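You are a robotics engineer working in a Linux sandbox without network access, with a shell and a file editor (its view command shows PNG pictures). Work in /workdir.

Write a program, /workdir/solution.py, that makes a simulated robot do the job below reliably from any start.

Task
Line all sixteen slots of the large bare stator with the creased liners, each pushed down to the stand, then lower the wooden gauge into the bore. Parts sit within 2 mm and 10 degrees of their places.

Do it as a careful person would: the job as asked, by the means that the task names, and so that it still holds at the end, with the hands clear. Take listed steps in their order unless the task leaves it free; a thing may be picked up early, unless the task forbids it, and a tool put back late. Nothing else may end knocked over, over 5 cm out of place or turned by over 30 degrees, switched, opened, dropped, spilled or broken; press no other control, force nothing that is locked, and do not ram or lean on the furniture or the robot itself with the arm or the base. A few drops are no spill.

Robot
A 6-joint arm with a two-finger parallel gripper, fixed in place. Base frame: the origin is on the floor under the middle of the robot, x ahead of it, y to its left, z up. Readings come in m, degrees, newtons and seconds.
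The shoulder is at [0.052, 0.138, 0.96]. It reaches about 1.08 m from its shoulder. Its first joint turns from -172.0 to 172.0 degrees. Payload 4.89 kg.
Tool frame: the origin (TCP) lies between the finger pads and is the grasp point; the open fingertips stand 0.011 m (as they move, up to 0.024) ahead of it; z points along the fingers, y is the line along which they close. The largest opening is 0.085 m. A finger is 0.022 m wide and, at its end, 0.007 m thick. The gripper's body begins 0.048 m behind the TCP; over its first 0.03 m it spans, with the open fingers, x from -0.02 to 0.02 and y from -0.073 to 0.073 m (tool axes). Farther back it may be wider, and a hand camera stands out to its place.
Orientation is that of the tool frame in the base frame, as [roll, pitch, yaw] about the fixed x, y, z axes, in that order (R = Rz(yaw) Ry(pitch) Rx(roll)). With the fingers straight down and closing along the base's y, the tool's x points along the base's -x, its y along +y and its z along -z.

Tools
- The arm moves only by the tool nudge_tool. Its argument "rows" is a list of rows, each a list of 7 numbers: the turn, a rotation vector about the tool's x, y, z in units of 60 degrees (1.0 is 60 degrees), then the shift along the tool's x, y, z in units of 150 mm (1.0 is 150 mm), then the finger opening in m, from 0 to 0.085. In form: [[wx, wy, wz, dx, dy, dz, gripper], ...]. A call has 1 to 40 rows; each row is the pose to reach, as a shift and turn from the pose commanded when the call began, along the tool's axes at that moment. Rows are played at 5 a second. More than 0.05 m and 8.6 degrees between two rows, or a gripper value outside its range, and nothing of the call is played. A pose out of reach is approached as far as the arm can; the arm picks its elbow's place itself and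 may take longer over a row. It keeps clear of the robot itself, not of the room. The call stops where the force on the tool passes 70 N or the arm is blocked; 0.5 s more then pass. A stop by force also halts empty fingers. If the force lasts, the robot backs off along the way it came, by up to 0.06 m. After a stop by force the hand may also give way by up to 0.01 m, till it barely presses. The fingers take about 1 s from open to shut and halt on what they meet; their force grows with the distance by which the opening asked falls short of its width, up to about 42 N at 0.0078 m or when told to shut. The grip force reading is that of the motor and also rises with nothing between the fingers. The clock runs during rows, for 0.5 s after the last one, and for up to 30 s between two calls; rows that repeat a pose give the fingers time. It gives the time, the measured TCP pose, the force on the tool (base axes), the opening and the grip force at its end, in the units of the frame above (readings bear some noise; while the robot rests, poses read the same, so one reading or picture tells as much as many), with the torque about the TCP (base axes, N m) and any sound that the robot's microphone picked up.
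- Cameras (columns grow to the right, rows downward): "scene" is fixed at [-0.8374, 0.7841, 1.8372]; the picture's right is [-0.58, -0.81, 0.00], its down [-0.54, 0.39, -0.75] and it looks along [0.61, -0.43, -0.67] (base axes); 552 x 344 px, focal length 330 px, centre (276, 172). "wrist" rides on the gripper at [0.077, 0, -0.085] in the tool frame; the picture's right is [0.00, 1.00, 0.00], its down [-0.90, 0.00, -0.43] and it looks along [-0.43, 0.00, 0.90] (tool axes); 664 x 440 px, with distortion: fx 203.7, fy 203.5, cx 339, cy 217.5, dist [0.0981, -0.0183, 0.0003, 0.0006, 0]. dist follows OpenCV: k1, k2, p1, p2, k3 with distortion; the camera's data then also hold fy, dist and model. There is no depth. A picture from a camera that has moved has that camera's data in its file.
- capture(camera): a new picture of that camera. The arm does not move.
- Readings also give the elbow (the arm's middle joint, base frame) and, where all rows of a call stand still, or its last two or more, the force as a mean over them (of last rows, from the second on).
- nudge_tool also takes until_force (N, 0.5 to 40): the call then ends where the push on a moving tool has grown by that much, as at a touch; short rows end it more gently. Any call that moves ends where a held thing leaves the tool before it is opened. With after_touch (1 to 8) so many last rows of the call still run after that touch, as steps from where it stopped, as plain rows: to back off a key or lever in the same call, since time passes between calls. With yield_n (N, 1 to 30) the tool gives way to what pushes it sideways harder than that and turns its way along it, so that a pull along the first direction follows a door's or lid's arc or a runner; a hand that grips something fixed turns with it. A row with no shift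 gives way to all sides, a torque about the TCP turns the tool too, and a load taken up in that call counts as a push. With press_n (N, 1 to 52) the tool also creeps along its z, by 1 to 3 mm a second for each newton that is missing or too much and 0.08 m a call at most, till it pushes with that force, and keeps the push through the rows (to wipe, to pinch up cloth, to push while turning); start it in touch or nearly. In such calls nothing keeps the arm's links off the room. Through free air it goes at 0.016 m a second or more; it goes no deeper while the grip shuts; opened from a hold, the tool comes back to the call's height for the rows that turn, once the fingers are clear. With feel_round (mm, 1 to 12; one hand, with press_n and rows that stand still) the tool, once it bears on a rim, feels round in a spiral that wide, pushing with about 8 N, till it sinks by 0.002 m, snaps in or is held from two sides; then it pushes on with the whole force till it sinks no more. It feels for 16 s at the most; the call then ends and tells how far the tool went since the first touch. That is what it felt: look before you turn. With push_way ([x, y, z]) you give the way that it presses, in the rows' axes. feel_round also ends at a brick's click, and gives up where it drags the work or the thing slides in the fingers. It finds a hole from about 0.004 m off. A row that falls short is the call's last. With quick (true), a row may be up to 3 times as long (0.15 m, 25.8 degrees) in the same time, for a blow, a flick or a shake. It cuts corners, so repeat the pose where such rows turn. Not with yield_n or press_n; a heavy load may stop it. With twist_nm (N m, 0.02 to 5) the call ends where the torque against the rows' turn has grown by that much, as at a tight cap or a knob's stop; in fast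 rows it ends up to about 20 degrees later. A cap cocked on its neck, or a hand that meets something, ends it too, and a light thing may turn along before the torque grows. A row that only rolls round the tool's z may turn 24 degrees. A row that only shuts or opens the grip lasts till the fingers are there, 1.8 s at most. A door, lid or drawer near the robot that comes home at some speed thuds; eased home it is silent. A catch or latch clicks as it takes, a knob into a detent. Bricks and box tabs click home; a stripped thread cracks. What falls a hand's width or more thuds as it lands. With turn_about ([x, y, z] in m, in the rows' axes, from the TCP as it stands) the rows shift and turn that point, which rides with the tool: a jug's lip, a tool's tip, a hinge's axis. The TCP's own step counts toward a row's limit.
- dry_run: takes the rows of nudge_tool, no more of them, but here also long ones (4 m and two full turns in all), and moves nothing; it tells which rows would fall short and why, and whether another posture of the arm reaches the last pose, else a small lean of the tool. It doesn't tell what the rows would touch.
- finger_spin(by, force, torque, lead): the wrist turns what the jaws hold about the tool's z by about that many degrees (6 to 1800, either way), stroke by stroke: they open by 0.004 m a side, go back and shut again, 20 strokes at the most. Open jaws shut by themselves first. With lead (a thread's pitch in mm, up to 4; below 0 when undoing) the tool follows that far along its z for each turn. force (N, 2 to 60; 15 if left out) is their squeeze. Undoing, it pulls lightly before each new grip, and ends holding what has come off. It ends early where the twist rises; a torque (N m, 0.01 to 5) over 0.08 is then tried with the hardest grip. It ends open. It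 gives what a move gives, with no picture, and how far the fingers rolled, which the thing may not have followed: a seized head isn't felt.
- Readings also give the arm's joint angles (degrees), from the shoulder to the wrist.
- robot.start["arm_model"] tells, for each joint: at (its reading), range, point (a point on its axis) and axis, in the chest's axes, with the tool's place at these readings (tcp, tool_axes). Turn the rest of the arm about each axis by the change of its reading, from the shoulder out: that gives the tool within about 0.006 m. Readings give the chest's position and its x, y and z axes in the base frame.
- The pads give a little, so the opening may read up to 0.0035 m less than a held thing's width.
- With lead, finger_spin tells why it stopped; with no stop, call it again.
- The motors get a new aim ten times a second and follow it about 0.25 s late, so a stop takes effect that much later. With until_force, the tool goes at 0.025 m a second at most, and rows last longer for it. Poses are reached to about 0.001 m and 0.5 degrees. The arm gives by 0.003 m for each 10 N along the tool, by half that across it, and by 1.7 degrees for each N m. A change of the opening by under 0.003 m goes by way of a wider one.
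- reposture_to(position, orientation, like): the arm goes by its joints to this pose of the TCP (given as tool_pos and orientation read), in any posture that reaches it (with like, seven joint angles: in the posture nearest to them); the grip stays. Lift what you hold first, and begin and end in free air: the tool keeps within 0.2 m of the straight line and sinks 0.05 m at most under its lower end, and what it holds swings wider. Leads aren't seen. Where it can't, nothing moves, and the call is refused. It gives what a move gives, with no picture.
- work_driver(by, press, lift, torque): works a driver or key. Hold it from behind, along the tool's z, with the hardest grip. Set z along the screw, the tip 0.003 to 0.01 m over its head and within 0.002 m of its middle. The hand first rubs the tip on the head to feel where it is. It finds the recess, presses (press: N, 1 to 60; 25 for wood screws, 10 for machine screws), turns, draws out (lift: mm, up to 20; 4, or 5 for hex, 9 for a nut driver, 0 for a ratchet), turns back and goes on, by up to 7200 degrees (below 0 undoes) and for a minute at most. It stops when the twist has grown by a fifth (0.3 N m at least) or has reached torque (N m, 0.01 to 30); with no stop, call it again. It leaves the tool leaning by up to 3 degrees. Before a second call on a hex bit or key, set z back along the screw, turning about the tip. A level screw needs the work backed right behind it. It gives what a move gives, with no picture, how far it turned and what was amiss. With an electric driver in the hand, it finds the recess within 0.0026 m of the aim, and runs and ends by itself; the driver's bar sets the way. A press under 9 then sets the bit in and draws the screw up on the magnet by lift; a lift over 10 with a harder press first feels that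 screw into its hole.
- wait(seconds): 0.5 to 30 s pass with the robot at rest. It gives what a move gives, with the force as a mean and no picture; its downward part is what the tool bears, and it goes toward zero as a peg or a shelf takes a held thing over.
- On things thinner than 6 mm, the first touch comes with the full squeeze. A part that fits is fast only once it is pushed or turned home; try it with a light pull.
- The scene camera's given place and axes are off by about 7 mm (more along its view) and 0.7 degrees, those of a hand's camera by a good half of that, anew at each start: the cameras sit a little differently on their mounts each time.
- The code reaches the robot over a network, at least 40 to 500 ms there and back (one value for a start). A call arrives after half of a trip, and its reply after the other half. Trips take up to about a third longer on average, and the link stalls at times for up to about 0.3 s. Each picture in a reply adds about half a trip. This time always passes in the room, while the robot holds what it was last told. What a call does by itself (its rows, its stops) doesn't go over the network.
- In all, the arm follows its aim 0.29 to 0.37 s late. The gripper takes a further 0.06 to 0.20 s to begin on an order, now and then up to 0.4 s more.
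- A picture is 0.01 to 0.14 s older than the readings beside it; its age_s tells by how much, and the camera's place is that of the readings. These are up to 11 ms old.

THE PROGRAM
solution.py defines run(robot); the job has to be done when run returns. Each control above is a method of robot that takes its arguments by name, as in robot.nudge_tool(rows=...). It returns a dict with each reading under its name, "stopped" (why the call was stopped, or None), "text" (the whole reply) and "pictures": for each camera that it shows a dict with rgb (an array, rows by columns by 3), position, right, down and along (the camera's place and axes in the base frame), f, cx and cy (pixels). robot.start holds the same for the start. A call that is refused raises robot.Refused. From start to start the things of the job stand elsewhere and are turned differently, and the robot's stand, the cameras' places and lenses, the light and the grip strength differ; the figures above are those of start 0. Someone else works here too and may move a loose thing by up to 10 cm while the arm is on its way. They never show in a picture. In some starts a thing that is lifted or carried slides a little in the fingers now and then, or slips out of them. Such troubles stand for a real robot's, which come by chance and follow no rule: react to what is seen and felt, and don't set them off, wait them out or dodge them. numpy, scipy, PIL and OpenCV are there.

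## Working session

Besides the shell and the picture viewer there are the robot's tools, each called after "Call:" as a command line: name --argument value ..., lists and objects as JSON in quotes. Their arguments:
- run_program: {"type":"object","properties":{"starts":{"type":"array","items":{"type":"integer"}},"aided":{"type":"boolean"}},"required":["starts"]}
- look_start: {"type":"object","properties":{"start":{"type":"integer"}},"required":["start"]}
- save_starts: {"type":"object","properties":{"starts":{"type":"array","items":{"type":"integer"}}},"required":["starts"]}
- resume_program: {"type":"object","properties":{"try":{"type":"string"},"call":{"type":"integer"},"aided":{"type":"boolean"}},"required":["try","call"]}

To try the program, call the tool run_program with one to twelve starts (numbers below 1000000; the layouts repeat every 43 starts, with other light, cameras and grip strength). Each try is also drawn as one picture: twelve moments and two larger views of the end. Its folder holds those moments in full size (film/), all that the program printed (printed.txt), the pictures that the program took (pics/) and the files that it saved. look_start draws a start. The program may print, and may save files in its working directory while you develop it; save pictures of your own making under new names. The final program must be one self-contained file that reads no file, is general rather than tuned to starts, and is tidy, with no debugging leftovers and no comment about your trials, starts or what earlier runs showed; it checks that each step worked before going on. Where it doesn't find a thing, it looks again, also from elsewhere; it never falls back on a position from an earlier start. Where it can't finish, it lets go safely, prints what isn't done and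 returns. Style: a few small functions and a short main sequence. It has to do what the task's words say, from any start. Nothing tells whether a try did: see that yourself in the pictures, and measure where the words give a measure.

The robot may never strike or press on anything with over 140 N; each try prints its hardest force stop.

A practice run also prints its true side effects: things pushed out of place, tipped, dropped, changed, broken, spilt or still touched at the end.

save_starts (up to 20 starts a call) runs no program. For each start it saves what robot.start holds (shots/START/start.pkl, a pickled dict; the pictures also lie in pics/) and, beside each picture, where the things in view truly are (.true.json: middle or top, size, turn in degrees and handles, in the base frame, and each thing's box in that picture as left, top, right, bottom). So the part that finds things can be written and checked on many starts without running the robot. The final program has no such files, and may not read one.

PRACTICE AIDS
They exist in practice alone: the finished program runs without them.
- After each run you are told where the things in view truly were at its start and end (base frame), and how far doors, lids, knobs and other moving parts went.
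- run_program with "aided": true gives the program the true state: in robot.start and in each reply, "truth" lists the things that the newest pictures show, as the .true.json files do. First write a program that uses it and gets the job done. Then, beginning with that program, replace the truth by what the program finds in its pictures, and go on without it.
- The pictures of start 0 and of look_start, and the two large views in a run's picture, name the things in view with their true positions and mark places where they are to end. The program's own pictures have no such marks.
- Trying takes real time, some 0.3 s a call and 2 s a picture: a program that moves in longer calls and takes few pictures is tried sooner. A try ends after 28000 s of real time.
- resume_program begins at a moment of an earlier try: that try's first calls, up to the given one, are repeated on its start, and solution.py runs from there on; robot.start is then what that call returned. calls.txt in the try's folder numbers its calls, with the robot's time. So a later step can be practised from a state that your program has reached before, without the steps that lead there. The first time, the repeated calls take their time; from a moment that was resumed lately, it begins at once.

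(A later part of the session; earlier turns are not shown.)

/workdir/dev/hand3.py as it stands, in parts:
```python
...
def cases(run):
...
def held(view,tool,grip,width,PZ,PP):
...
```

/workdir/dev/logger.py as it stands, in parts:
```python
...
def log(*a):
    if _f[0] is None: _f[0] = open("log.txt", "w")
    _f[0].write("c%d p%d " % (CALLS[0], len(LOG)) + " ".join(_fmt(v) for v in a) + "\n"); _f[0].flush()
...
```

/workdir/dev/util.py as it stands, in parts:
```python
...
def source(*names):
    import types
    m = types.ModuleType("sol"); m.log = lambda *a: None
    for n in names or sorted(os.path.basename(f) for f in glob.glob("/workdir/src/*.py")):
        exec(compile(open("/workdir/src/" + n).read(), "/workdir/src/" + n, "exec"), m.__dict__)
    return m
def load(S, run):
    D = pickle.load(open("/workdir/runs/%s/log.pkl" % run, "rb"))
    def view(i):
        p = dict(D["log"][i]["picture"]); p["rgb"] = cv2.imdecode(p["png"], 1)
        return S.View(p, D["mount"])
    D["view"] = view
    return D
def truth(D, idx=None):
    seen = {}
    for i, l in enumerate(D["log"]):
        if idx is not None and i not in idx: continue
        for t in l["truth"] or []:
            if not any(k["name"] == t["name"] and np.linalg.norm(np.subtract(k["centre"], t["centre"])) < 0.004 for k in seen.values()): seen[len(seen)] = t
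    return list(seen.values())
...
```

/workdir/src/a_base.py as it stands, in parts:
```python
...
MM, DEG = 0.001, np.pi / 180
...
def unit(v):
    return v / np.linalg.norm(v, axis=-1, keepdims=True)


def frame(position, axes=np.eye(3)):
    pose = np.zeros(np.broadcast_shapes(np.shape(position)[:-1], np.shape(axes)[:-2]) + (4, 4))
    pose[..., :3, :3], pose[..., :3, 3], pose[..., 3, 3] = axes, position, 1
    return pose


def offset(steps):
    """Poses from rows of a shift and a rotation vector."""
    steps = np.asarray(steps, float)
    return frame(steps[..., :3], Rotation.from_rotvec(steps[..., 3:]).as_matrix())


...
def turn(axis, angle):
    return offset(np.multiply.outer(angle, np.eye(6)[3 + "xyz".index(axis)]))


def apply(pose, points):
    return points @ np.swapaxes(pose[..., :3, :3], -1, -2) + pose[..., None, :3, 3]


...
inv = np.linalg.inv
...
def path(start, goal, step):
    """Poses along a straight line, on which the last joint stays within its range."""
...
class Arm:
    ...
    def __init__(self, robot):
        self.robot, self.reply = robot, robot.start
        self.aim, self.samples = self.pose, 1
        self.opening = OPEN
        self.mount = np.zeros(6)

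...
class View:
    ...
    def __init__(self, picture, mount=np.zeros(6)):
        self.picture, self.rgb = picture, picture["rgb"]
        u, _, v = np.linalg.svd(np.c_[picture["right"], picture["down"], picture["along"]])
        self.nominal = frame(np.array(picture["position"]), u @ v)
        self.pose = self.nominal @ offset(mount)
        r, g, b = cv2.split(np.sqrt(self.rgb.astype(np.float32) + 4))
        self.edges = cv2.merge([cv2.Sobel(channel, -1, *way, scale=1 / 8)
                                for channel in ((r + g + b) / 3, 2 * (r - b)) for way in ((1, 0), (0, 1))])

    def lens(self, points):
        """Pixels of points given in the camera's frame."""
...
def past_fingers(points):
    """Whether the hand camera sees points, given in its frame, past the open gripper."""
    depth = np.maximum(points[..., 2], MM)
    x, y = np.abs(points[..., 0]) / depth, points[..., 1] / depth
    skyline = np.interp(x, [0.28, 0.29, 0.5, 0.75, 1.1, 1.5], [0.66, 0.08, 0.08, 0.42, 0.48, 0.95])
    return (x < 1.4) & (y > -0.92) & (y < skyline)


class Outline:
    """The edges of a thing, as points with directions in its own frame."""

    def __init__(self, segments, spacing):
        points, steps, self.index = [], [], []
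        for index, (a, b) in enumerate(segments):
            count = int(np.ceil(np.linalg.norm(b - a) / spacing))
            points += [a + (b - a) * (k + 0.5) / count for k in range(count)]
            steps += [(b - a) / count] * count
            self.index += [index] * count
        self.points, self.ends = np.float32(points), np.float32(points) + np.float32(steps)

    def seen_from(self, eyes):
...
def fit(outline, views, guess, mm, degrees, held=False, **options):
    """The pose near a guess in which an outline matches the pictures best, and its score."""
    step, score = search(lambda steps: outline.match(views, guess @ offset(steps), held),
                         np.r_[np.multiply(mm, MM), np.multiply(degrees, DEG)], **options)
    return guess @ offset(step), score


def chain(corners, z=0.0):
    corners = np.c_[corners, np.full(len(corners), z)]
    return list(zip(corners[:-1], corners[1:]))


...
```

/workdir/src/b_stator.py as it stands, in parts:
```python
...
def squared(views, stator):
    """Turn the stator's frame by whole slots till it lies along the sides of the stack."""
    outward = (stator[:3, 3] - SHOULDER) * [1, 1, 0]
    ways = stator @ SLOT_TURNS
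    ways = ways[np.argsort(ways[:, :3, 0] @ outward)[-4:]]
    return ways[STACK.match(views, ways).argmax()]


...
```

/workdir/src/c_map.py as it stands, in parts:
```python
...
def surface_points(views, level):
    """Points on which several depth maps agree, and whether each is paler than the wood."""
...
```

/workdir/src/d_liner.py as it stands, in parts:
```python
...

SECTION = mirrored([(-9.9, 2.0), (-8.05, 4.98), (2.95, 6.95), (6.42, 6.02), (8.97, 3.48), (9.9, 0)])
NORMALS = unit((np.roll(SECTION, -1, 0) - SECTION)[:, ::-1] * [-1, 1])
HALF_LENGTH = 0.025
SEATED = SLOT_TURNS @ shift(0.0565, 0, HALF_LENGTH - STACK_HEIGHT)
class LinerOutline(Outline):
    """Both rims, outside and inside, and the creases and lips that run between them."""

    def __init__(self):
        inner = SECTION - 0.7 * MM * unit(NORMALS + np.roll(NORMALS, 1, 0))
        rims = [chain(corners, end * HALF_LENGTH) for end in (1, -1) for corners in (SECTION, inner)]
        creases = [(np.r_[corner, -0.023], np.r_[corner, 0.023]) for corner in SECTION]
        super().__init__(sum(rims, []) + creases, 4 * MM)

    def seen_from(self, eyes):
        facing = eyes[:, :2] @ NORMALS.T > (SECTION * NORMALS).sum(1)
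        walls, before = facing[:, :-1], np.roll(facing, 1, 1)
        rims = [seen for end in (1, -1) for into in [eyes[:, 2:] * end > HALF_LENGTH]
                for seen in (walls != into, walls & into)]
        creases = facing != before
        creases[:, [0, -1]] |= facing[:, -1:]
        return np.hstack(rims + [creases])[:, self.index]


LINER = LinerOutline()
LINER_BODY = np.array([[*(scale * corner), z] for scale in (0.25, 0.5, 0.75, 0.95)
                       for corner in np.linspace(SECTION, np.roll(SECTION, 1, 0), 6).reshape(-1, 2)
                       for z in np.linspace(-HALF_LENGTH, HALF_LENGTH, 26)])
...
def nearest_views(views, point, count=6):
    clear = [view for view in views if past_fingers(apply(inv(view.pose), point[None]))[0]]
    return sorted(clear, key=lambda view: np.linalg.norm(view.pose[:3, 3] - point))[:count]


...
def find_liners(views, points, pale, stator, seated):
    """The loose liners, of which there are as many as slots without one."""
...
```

View /tmp/a.png

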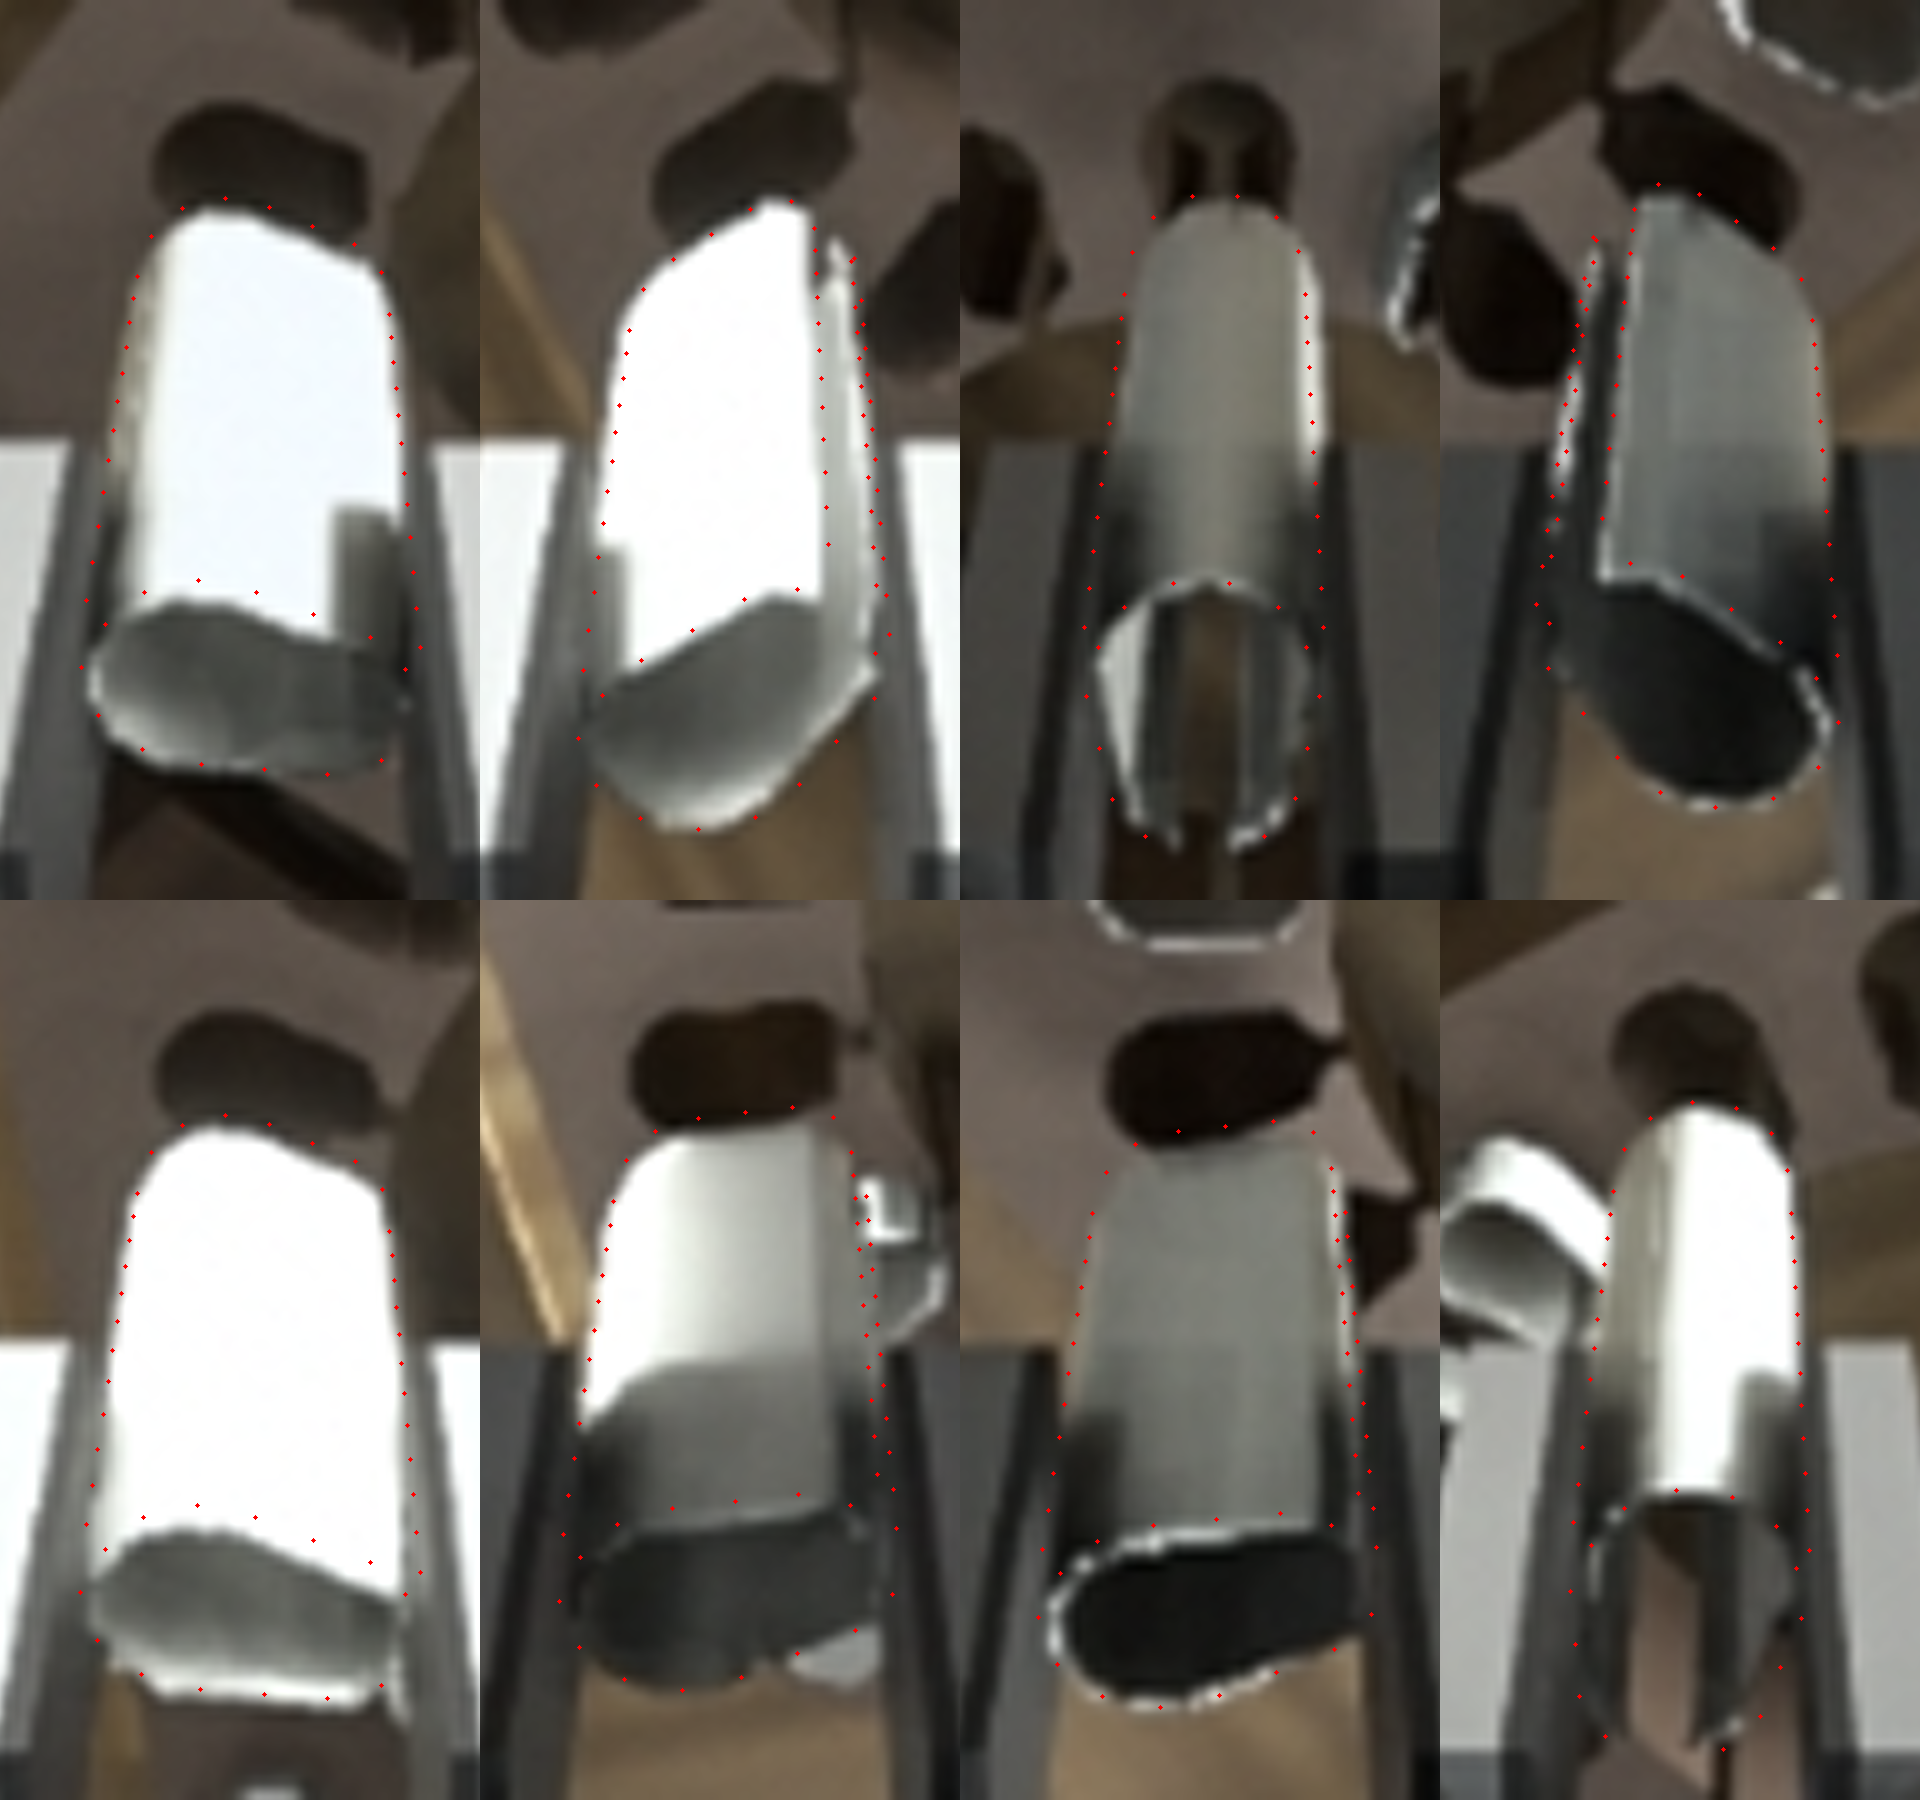

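```bash
cd /workdir; cat > dev/sec1.py <<'E'
from hand3 import *
run='014_start27'; D=load(S,run); cl=[]
for line in open('/workdir/runs/%s/log.txt'%run):
    if ' job ' in line: pos=np.array(re.findall(r'<\[([^\]]*)\]',line)[0].split(),float)/1000
    if 'closer' in line:
        i=int(line.split()[1][1:])-1
        t=min((t for t in D['log'][i]['truth']+D['log'][i-1]['truth']),key=lambda t:np.linalg.norm(t['centre']-pos))
        if t['tilt']==0: cl.append(([D['view'](i-1),D['view'](i)],frame(np.array(t['centre']))@turn('z',t['yaw']*DEG)))
def model(dx,dy,t,h):
    sec=SECTION*[1-dx/9.9,1-dy/6.95]
    o=LinerOutline.__new__(LinerOutline)
    inner=sec-t*MM*unit(NORMALS+np.roll(NORMALS,1,0))
    rims=[chain(c,e*h) for e in (1,-1) for c in (sec,inner)]
    Outline.__init__(o,sum(rims,[])+[(np.r_[c,-0.023],np.r_[c,0.023]) for c in sec],2*MM); return o
print(len(cl))
for dx,dy,t,h in [(0,0,.7,.025),(0,0,.3,.025),(.3,.3,.3,.025),(.6,.6,.3,.025),(.3,.6,.3,.025),(.6,.3,.3,.025),(.3,.3,0,.025),(.3,.3,.6,.025),(.3,.3,.3,.0247),(.3,.3,.3,.0253),(.9,.9,.3,.025)]:
    o=model(dx,dy,t,h); E=[]
    for V,g in cl:
        p,s=fit(o,V,g,[.7,.7,1],[0,0,3],count=150,rounds=8); e=inv(g)@p
        E.append([s*100,*(e[:3,3]*1000),np.degrees(np.arctan2(e[1,0],e[0,0]))])
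    print(dx,dy,t,h,np.mean(E,0),np.std(E,0))
E
cd dev; python3 sec1.py
```

```text
18
0 0 0.7 0.025 [74.78 -0.03  0.14  0.93  0.29] [2.53 0.45 0.42 0.34 0.95]
0 0 0.3 0.025 [73.62 -0.04  0.16  0.9   0.42] [2.8  0.45 0.39 0.34 0.81]
0.3 0.3 0.3 0.025 [73.54 -0.01  0.09  1.38  0.38] [2.54 0.42 0.44 0.46 1.11]
0.6 0.6 0.3 0.025 [71.71  0.37  0.36  0.33  0.55] [2.88 0.44 0.82 0.54 1.2 ]
0.3 0.6 0.3 0.025 [72.21  0.23  0.32  0.32  0.08] [2.9  0.5  0.82 0.57 1.87]
0.6 0.3 0.3 0.025 [72.15  0.12  0.19  1.06  1.03] [2.75 0.54 0.53 0.61 1.5 ]
0.3 0.3 0 0.025 [72.81 -0.    0.11  1.41  0.6 ] [2.94 0.42 0.4  0.35 1.27]
0.3 0.3 0.6 0.025 [74.19  0.03  0.08  1.26  0.33] [2.43 0.42 0.41 0.39 0.9 ]
0.3 0.3 0.3 0.0247 [73.44 -0.    0.09  1.56  0.35] [2.55 0.42 0.44 0.47 1.09]
0.3 0.3 0.3 0.0253 [73.59 -0.01  0.09  1.19  0.38] [2.53 0.42 0.44 0.44 1.11]
0.9 0.9 0.3 0.025 [71.06  0.34  0.14  0.57  0.32] [3.04 0.47 0.86 0.68 1.62]
```

```bash
cd /workdir; cat > dev/sec2.py <<'E'
from hand3 import *
import hand3
run='014_start27'; D=load(S,run); cl=[]
for line in open('/workdir/runs/%s/log.txt'%run):
    if ' job ' in line: pos=np.array(re.findall(r'<\[([^\]]*)\]',line)[0].split(),float)/1000
    if 'closer' in line:
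        i=int(line.split()[1][1:])-1
        t=min((t for t in D['log'][i]['truth']+D['log'][i-1]['truth']),key=lambda t:np.linalg.norm(t['centre']-pos))
        if t['tilt']==0: cl.append(([D['view'](i-1),D['view'](i)],frame(np.array(t['centre']))@turn('z',t['yaw']*DEG)))
C=list(cases(run))
def prep(v):
    g=np.sqrt(v.rgb.astype(np.float32)+4).mean(2)
    v.curv=cv2.merge([cv2.Sobel(g,-1,*w,scale=1/4) for w in ((2,0),(1,1),(0,2))])
for V,_ in cl:
    for v in V: prep(v)
for c in C: prep(c[1])
class O(Outline):
    def __init__(s,dx,dy,K,SAT):
        sec=SECTION*[1-dx/9.9,1-dy/6.95]; s.K,s.SAT=K,SAT
        super().__init__(chain(sec,0.025)+chain(sec,-0.025)+[(np.r_[c,-0.023],np.r_[c,0.023]) for c in sec],3*MM)
    def seen_from(self, eyes):
        facing = eyes[:, :2] @ NORMALS.T > (SECTION * NORMALS).sum(1)
        rims=[facing[:,:-1]|(eyes[:,2:]*end>HALF_LENGTH) for end in (1,-1)]
        creases = facing != np.roll(facing,1,1)
        creases[:, [0, -1]] |= facing[:, -1:]
        return np.hstack(rims + [creases])[:, self.index]
    def match(self, views, poses, held=False):
        total, length = 0, 1e-6
        for view in views:
            local = np.float32(inv(view.pose) @ poses)
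            axes, places = local[:, :3, :3], local[:, :3, 3:]
            seen = self.seen_from(-(axes * places).sum(1))
            used = seen.any(0)
            points, ends = (np.swapaxes(axes @ p[used].T + places, 1, 2) for p in (self.points, self.ends))
            pixels = view.lens(points)
            wx, wy = np.moveaxis(view.lens(ends) - pixels, -1, 0)
            size = np.sqrt(wx * wx + wy * wy) + 1e-6; wx=wx/size; wy=wy/size
            ax, ay, bx, by = cv2.split(cv2.remap(view.edges, pixels, None, cv2.INTER_CUBIC))
            xx,xy,yy=cv2.split(cv2.remap(view.curv, pixels, None, cv2.INTER_CUBIC))
            ridge=np.minimum(xx*wy*wy-2*xy*wx*wy+yy*wx*wx,0)*self.K
            across = np.sqrt((ax * wy - ay * wx) ** 2 + (bx * wy - by * wx) ** 2+ridge**2)
            along = np.sqrt((ax * wx + ay * wy) ** 2 + (bx * wx + by * wy) ** 2)
            edge = np.maximum(across - 0.5 * along, 0)
            weight = size * (seen[:, used] & (held or past_fingers(points.mean(0))))
            total, length = total + (weight * edge / (edge + self.SAT)).sum(1), length + weight.sum(1)
        return total / length
for cfg in [(0,0,0,.6),(0,0,.7,.6),(.3,.3,.7,.6),(.5,.5,.7,.6),(.7,.7,.7,.6),(.3,.3,.5,.6),(.3,.3,1,.6),(.5,.5,.7,2),(.3,.3,.7,2)]:
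    o=O(*cfg); E=[]
    for V,g in cl:
        p,s=fit(o,V,g,[.7,.7,1],[0,0,3],count=150,rounds=8); e=inv(g)@p
        E.append([s*100,*(e[:3,3]*1000),np.degrees(np.arctan2(e[1,0],e[0,0]))])
    print(cfg,np.mean(E,0),np.std(E,0))
    hand3.LINER=o; E=[]
    for i,v,tool,grip,w,t in C:
        g,s=held(v,tool,grip,w,5*MM,2*DEG); p=tool@g
        e=tool[:3,:3].T@(p[:3,3]-t['centre'])*1000; ey=(np.degrees(np.arctan2(p[1,0],p[0,0]))-t['yaw']+180)%360-180
        E.append([s*100,*e,ey])
    print('      held',np.mean(E,0),np.std(E,0),np.abs(E).max(0))
E
cd dev; python3 sec2.py
```

```text
(0, 0, 0, 0.6) [73.33 -0.03  0.15  1.05  0.34] [2.65 0.47 0.4  0.33 0.88]
      held [61.3  -2.62  0.19  2.52  1.69] [5.22 2.15 0.52 3.78 8.92] [72.21  7.08  1.43  8.69 20.43]
(0, 0, 0.7, 0.6) [75.84 -0.03  0.15  0.8   0.56] [2.42 0.49 0.46 0.39 0.83]
      held [65.6  -2.9   0.15  3.15  2.85] [4.75 1.6  0.53 2.83 7.21] [76.46  5.56  1.53  7.79 21.39]
(0.3, 0.3, 0.7, 0.6) [77.22 -0.02  0.17  0.57  0.31] [2.26 0.45 0.54 0.29 0.61]
      held [66.1  -2.06  0.07  2.16  0.71] [4.86 1.35 0.62 2.06 5.67] [76.85  4.87  1.68  6.93 21.5 ]
(0.5, 0.5, 0.7, 0.6) [77.42  0.02  0.18  0.51  0.12] [2.23 0.38 0.5  0.27 0.97]
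      held [65.94 -0.9   0.06  0.5  -0.13] [5.12 1.16 0.55 1.82 5.86] [76.88  3.25  1.34  4.45 21.6 ]
(0.7, 0.7, 0.7, 0.6) [77.39  0.05  0.09  0.56  0.24] [2.21 0.37 0.43 0.33 1.23]
      held [65.91  0.11  0.09 -0.36  0.16] [5.29 2.07 0.58 1.44 6.59] [76.76 10.74  1.45  4.29 24.42]
(0.3, 0.3, 0.5, 0.6) [75.7  -0.01  0.09  0.95  0.41] [2.31 0.41 0.46 0.44 0.92]
      held [64.2  -1.8   0.07  1.6   0.29] [5.22 1.83 0.57 2.86 7.64] [74.99  7.9   1.61 10.28 21.22]
(0.3, 0.3, 1, 0.6) [79.34 -0.03  0.2   0.32  0.16] [2.15 0.47 0.57 0.26 0.57]
      held [68.67 -2.1  -0.    2.3   0.85] [4.53 1.41 0.56 2.4  5.81] [79.2   4.84  1.53  6.27 22.19]
(0.5, 0.5, 0.7, 2) [52.36  0.03  0.17  0.59  0.09] [2.84 0.36 0.52 0.35 0.88]
      held [40.87 -0.57  0.07 -0.07  1.1 ] [4.93 1.19 0.62 1.77 6.55] [51.64  2.9   1.58  4.43 21.52]
(0.3, 0.3, 0.7, 2) [52.   -0.01  0.2   0.63  0.39] [2.95 0.43 0.49 0.33 0.64]
      held [40.9  -1.5   0.06  1.19  0.87] [4.74 1.24 0.53 2.08 6.35] [51.71  3.43  1.44  4.52 21.18]
```

```bash
cd /workdir; python3 - <<'E'
p='src/a_base.py'; s=open(p).read()
s=s.replace('''        self.edges = cv2.merge([cv2.Sobel(channel, -1, *way, scale=1 / 8)
                                for channel in ((r + g + b) / 3, 2 * (r - b)) for way in ((1, 0), (0, 1))])
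''','''        grey = (r + g + b) / 3
        self.edges = cv2.merge([cv2.Sobel(channel, -1, *way, scale=1 / 8)
                                for channel in (grey, 2 * (r - b)) for way in ((1, 0), (0, 1))])
        self.bends = cv2.merge([cv2.Sobel(grey, -1, *way, scale=-1 / 5) for way in ((2, 0), (1, 1), (0, 2))])
''')
s=s.replace('''    """The edges of a thing, as points with directions in its own frame."""

    def __init__(self, segments, spacing):
        points, steps, self.index = [], [], []''','''    """The edges of a thing, in its own frame. Those of a thin thing may also show as bright lines."""

    def __init__(self, segments, spacing, thin=False):
        points, steps, self.index, self.thin = [], [], [], thin''')
a=s.index('            wx, wy = np.moveaxis(view.lens(ends)'); b=s.index('            weight = size')
s=s[:a]+'''            way = view.lens(ends) - pixels
            size = np.hypot(way[..., 0], way[..., 1]) + 1e-6
            wx, wy = way[..., 0] / size, way[..., 1] / size
            ax, ay, bx, by = cv2.split(cv2.remap(view.edges, pixels, None, cv2.INTER_CUBIC))
            across = (ax * wy - ay * wx) ** 2 + (bx * wy - by * wx) ** 2
            along = (ax * wx + ay * wy) ** 2 + (bx * wx + by * wy) ** 2
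            if self.thin:
                xx, xy, yy = cv2.split(cv2.remap(view.bends, pixels, None, cv2.INTER_CUBIC))
                across += np.maximum(xx * wy * wy - 2 * xy * wx * wy + yy * wx * wx, 0) ** 2
            edge = np.maximum(np.sqrt(across) - 0.5 * np.sqrt(along), 0)
'''+s[b:]
open(p,'w').write(s)
p='src/d_liner.py'; s=open(p).read()
s=s.replace("[(-9.9, 2.0), (-8.05, 4.98), (2.95, 6.95), (6.42, 6.02), (8.97, 3.48), (9.9, 0)]","[(-9.4, 1.85), (-7.65, 4.6), (2.8, 6.45), (6.1, 5.6), (8.5, 3.25), (9.4, 0)]")
a=s.index('    """Both rims, outside'); b=s.index('        creases = facing != before')
s=s[:a]+'''    """Both rims, and the creases and lips that run between them."""

    def __init__(self):
        creases = [(np.r_[corner, -0.023], np.r_[corner, 0.023]) for corner in SECTION]
        super().__init__(chain(SECTION, HALF_LENGTH) + chain(SECTION, -HALF_LENGTH) + creases, 4 * MM, thin=True)

    def seen_from(self, eyes):
        facing = eyes[:, :2] @ NORMALS.T > (SECTION * NORMALS).sum(1)
        rims = [facing[:, :-1] | (eyes[:, 2:] * end > HALF_LENGTH) for end in (1, -1)]
'''+s[b:]
s=s.replace("creases = facing != before","creases = facing != np.roll(facing, 1, 1)")
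s=s.replace("LINER = LinerOutline()\n","LINER = LinerOutline()\nRIM = Outline(chain(SECTION, HALF_LENGTH), 3 * MM, thin=True)\n")
open(p,'w').write(s)
E
cat > dev/slot1.py <<'E'
from util import *
S=source(); globals().update({k:v for k,v in S.__dict__.items() if not k.startswith('__') and k not in('load','truth','sheet','source')})
D=load(S,sys.argv[1]); st=D['stator']
idx=[i for i,l in enumerate(D['log']) if l['tag']=='survey']
for k in map(int,sys.argv[2:]):
    ii=idx[45*k:45*k+45] if k>=0 else range(1,11)
    V=[D['view'](i) for i in ii]; T=truth(D,ii); t0=time.time()
    for j,slot in enumerate(st@SEATED):
        near=nearest_views(V,slot[:3,3],8)
        hs=np.arange(-4,42,2)*MM
        grid=np.array([[x,y,h,0,0,0] for h in hs for x in (-.7*MM,0,.7*MM) for y in(-.5*MM,0,.5*MM)])
        sc=RIM.match(near,slot@offset(grid)); b=sc.argmax()
        p,s=fit(RIM,near,slot@offset(grid[b]),[.5,.5,1],[0,0,2],count=80,rounds=5)
        tr=min(np.linalg.norm(t['centre']-slot[:3,3]) for t in T)<0.003
        print('%s %.2f %.1f'%('L' if tr else '-',s,(p[2,3]-slot[2,3])*1000),end=' | ')
    print('\n',time.time()-t0)
E
cd dev; python3 slot1.py 014_start27 -1 0 2 3; cat det2.py
```

```text
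- 0.67 -6.9 | - 0.65 -6.7 | - 0.61 -7.3 | - 0.55 -6.6 | - 0.54 -7.2 | - 0.60 -7.4 | - 0.62 -7.1 | - 0.66 -7.3 | - 0.68 -7.1 | - 0.71 -7.1 | - 0.65 -6.8 | - 0.64 -6.4 | - 0.65 -6.9 | - 0.67 -7.2 | - 0.67 -7.6 | - 0.64 -6.7 | 
 0.6617605686187744
- 0.71 -7.9 | - 0.68 -8.0 | - 0.64 -7.4 | - 0.63 -7.5 | - 0.70 -7.9 | - 0.70 -7.9 | - 0.73 -7.6 | - 0.72 -7.7 | - 0.73 -7.9 | - 0.73 -7.6 | - 0.71 -7.7 | - 0.71 -7.8 | - 0.67 -7.1 | - 0.65 -7.6 | - 0.66 -7.6 | - 0.64 -7.9 | 
 0.43506860733032227
L 0.78 0.4 | L 0.77 0.5 | L 0.77 0.6 | L 0.75 0.7 | L 0.76 0.3 | L 0.76 0.5 | L 0.78 0.5 | - 0.71 -7.9 | - 0.70 -7.7 | - 0.73 -7.8 | - 0.67 -7.6 | L 0.75 0.3 | L 0.75 0.5 | L 0.77 0.3 | L 0.77 0.3 | L 0.78 0.3 | 
 0.4376485347747803
L 0.78 0.5 | L 0.77 0.2 | L 0.77 0.4 | L 0.75 0.5 | L 0.75 0.5 | L 0.76 0.6 | L 0.76 0.2 | - 0.73 -7.8 | - 0.71 -7.5 | - 0.71 -7.8 | - 0.66 -7.3 | L 0.76 0.1 | L 0.75 0.3 | L 0.77 0.1 | L 0.77 0.5 | L 0.78 0.2 | 
 0.7259893417358398
import sys; sys.path.insert(0,'/workdir/dev')
from util import *
S=source()
def errs(T,L):
    t=min(L,key=lambda t:np.linalg.norm(T[:3,3]-t['centre'])); d=(T[:3,3]-t['centre'])*1000
    return t,d,np.degrees(np.arccos(min(1,abs(T[2,2]))))
for r in sys.argv[1:]:
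    D=load(S,r); V=[D['view'](i) for i,l in enumerate(D['log']) if l['tag']=='survey']; st=S.squared([D['view'](i) for i in range(1,11)],D['stator'])
    L=[t for t in truth(D) if 'slot liner' in t['name']]; level=st[2,3]-0.061
    t0=time.time(); P,c=pickle.load(open('/tmp/pts_%s.pkl'%r,'rb')); c=c-np.median(c[(P[:,2]<level+0.004)&(c[:,0]>c[:,1])],0); pale=(c[:,2]-c[:,0]>0.22)&(c[:,2]>0.4)
    def log(*a):
        if a[0]=='strip':
            t,d,tilt=errs(a[1],L); print('   strip %.2f'%a[2],S.apply(np.linalg.inv(st),a[1][None,:3,3])[0], 'err',d.round(1),'tilt %.0f vs %d'%(tilt,t['tilt']))
    S.log=log
    F=S.find_liners(V,P,pale,st,[])
    print(r,len(F),'%.0fs'%(time.time()-t0),'missed',[(S.apply(np.linalg.inv(st),np.array([t['centre']]))[0].round(2).tolist(),t['tilt']) for t in L if min(np.linalg.norm(T[:3,3]-t['centre']) for T in F)>0.004],flush=True)
```

```bash
cd /workdir; cat > dev/det3.py <<'E'
from util import *
S=source()
def errs(T,L):
    t=min(L,key=lambda t:np.linalg.norm(T[:3,3]-t['centre'])); d=(T[:3,3]-t['centre'])*1000
    return t,d,np.degrees(np.arccos(min(1,abs(T[2,2]))))
for r in sys.argv[1:]:
    D=load(S,r); idx=[i for i,l in enumerate(D['log']) if l['tag']=='survey'][:45]; V=[D['view'](i) for i in idx]; st=S.squared([D['view'](i) for i in range(1,11)],D['stator'])
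    L=[t for t in truth(D,range(idx[-1]+1)) if 'slot liner' in t['name']]; level=st[2,3]-0.061
    f='/tmp/sp_%s.pkl'%r
    if not os.path.exists(f): pickle.dump(S.surface_points(V,level),open(f,'wb'))
    P,pale=pickle.load(open(f,'rb')); t0=time.time()
    rec=[]; orig=S.fit_liner
    def spy(*a):
        o=orig(*a); rec.append((a[3],*o)); return o
    S.fit_liner=spy; F=S.find_liners(V,P,pale,st,[]); S.fit_liner=orig
    out={}
    for tilt,p,s in rec:
        t,d,tl=errs(p,L); ok=np.linalg.norm(d)<6 and abs(tl-min(t['tilt'],180-t['tilt']))<12
        out.setdefault((tilt>0,ok),[]).append((s,d,tl,t['tilt']))
    print(r,len(F),'%.0fs'%(time.time()-t0),'stand true min %.2f'%min(o[0] for o in out[False,True]),'dz %.1f'%np.mean([o[1][2] for o in out[False,True]]),'false max %.2f'%max([o[0] for o in out.get((False,False),[])]+[0]),'strip false',np.sort([o[0] for o in out.get((True,False),[])])[-3:])
    for o in out.get((True,True),[]): print('      %.2f'%o[0],o[1].round(1),'%.0f %d'%o[2:])
    print('   missed',[(S.apply(np.linalg.inv(st),np.array([t['centre']]))[0].round(2).tolist(),t['tilt']) for t in L if min(np.linalg.norm(T[:3,3]-t['centre']) for T in F)>0.004],flush=True)
E
cd dev; (python3 det3.py 013_start0 013_start1 013_start2 013_start12 013_start18 > /tmp/o1 2>&1 &) ; python3 det3.py 013_start21 013_start26 013_start28 013_start41 014_start27 > /tmp/o2 2>&1; sleep 5; cat /tmp/o1 /tmp/o2
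```

```text
013_start0 15 23s stand true min 0.70 dz 0.9 false max 0.37 strip false [0.43 0.48 0.49]
      0.83 [ 0.7 -0.1  2.1] 90 90
      0.83 [-0.3 -0.2 -0.2] 58 59
   missed [([0.11, -0.27, -0.04], 0)]
013_start1 16 17s stand true min 0.72 dz 1.1 false max 0.41 strip false []
      0.78 [ 0.1 -1.1  0.9] 88 90
   missed [([0.1, -0.28, -0.04], 0)]
013_start2 15 27s stand true min 0.65 dz 0.9 false max 0.33 strip false [0.46 0.48 0.51]
      0.74 [ 0.2 -0.   1.8] 88 90
      0.74 [ 0.1 -0.4  1.1] 88 90
      0.70 [ 0.  -0.3  1.3] 89 90
   missed [([0.09, 0.18, -0.04], 0)]
013_start12 16 14s stand true min 0.70 dz 0.6 false max 0.30 strip false []
      0.77 [ 0.8 -0.7  0.8] 89 90
      0.77 [-0.1 -0.9  0.7] 90 90
   missed [([0.1, 0.13, -0.04], 0)]
013_start18 15 21s stand true min 0.59 dz 0.9 false max 0.34 strip false [0.47 0.49 0.53]
      0.80 [ 0.2 -0.1  1.1] 89 90
      0.81 [ 0.5  0.4 -0.3] 90 90
      0.79 [-0.4 -0.8  0.4] 89 90
      0.72 [-0.2 -0.8  1.8] 1 0
   missed [([0.11, -0.28, -0.04], 0)]
013_start21 15 20s stand true min 0.62 dz 1.7 false max 0.29 strip false [0.35 0.36 0.41]
      0.71 [-0.2 -0.5  2.6] 89 90
      0.73 [ 0.6 -0.9  1.6] 90 90
      0.70 [-0.5  0.4  1.7] 66 65
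   missed [([0.12, 0.08, -0.04], 0)]
013_start26 16 14s stand true min 0.58 dz 1.8 false max 0.22 strip false []
      0.75 [ 0.2 -0.3  2. ] 89 90
      0.69 [-0.4 -0.7  1.6] 88 90
      0.76 [ 0.3 -1.1  2.3] 89 90
      0.75 [ 0.3 -0.9  0.8] 90 90
   missed []
013_start28 16 22s stand true min 0.76 dz 0.5 false max 0.41 strip false [0.41 0.45 0.49]
      0.82 [0.4 0.3 0.6] 36 37
      0.75 [0.2 0.1 1.8] 4 0
   missed [([0.12, 0.09, -0.04], 0)]
013_start41 15 27s stand true min 0.72 dz 0.7 false max 0.38 strip false [0.48 0.52 0.54]
      0.81 [-0.3  0.   0.9] 90 90
   missed [([0.09, 0.16, -0.04], 0)]
014_start27 12 19s stand true min 0.66 dz 1.4 false max 0.33 strip false [0.44 0.46 0.56]
   missed [([-0.24, 0.2, -0.04], 0), ([-0.2, 0.24, -0.04], 0), ([-0.24, 0.14, -0.04], 0), ([-0.23, 0.06, -0.04], 0)]
```

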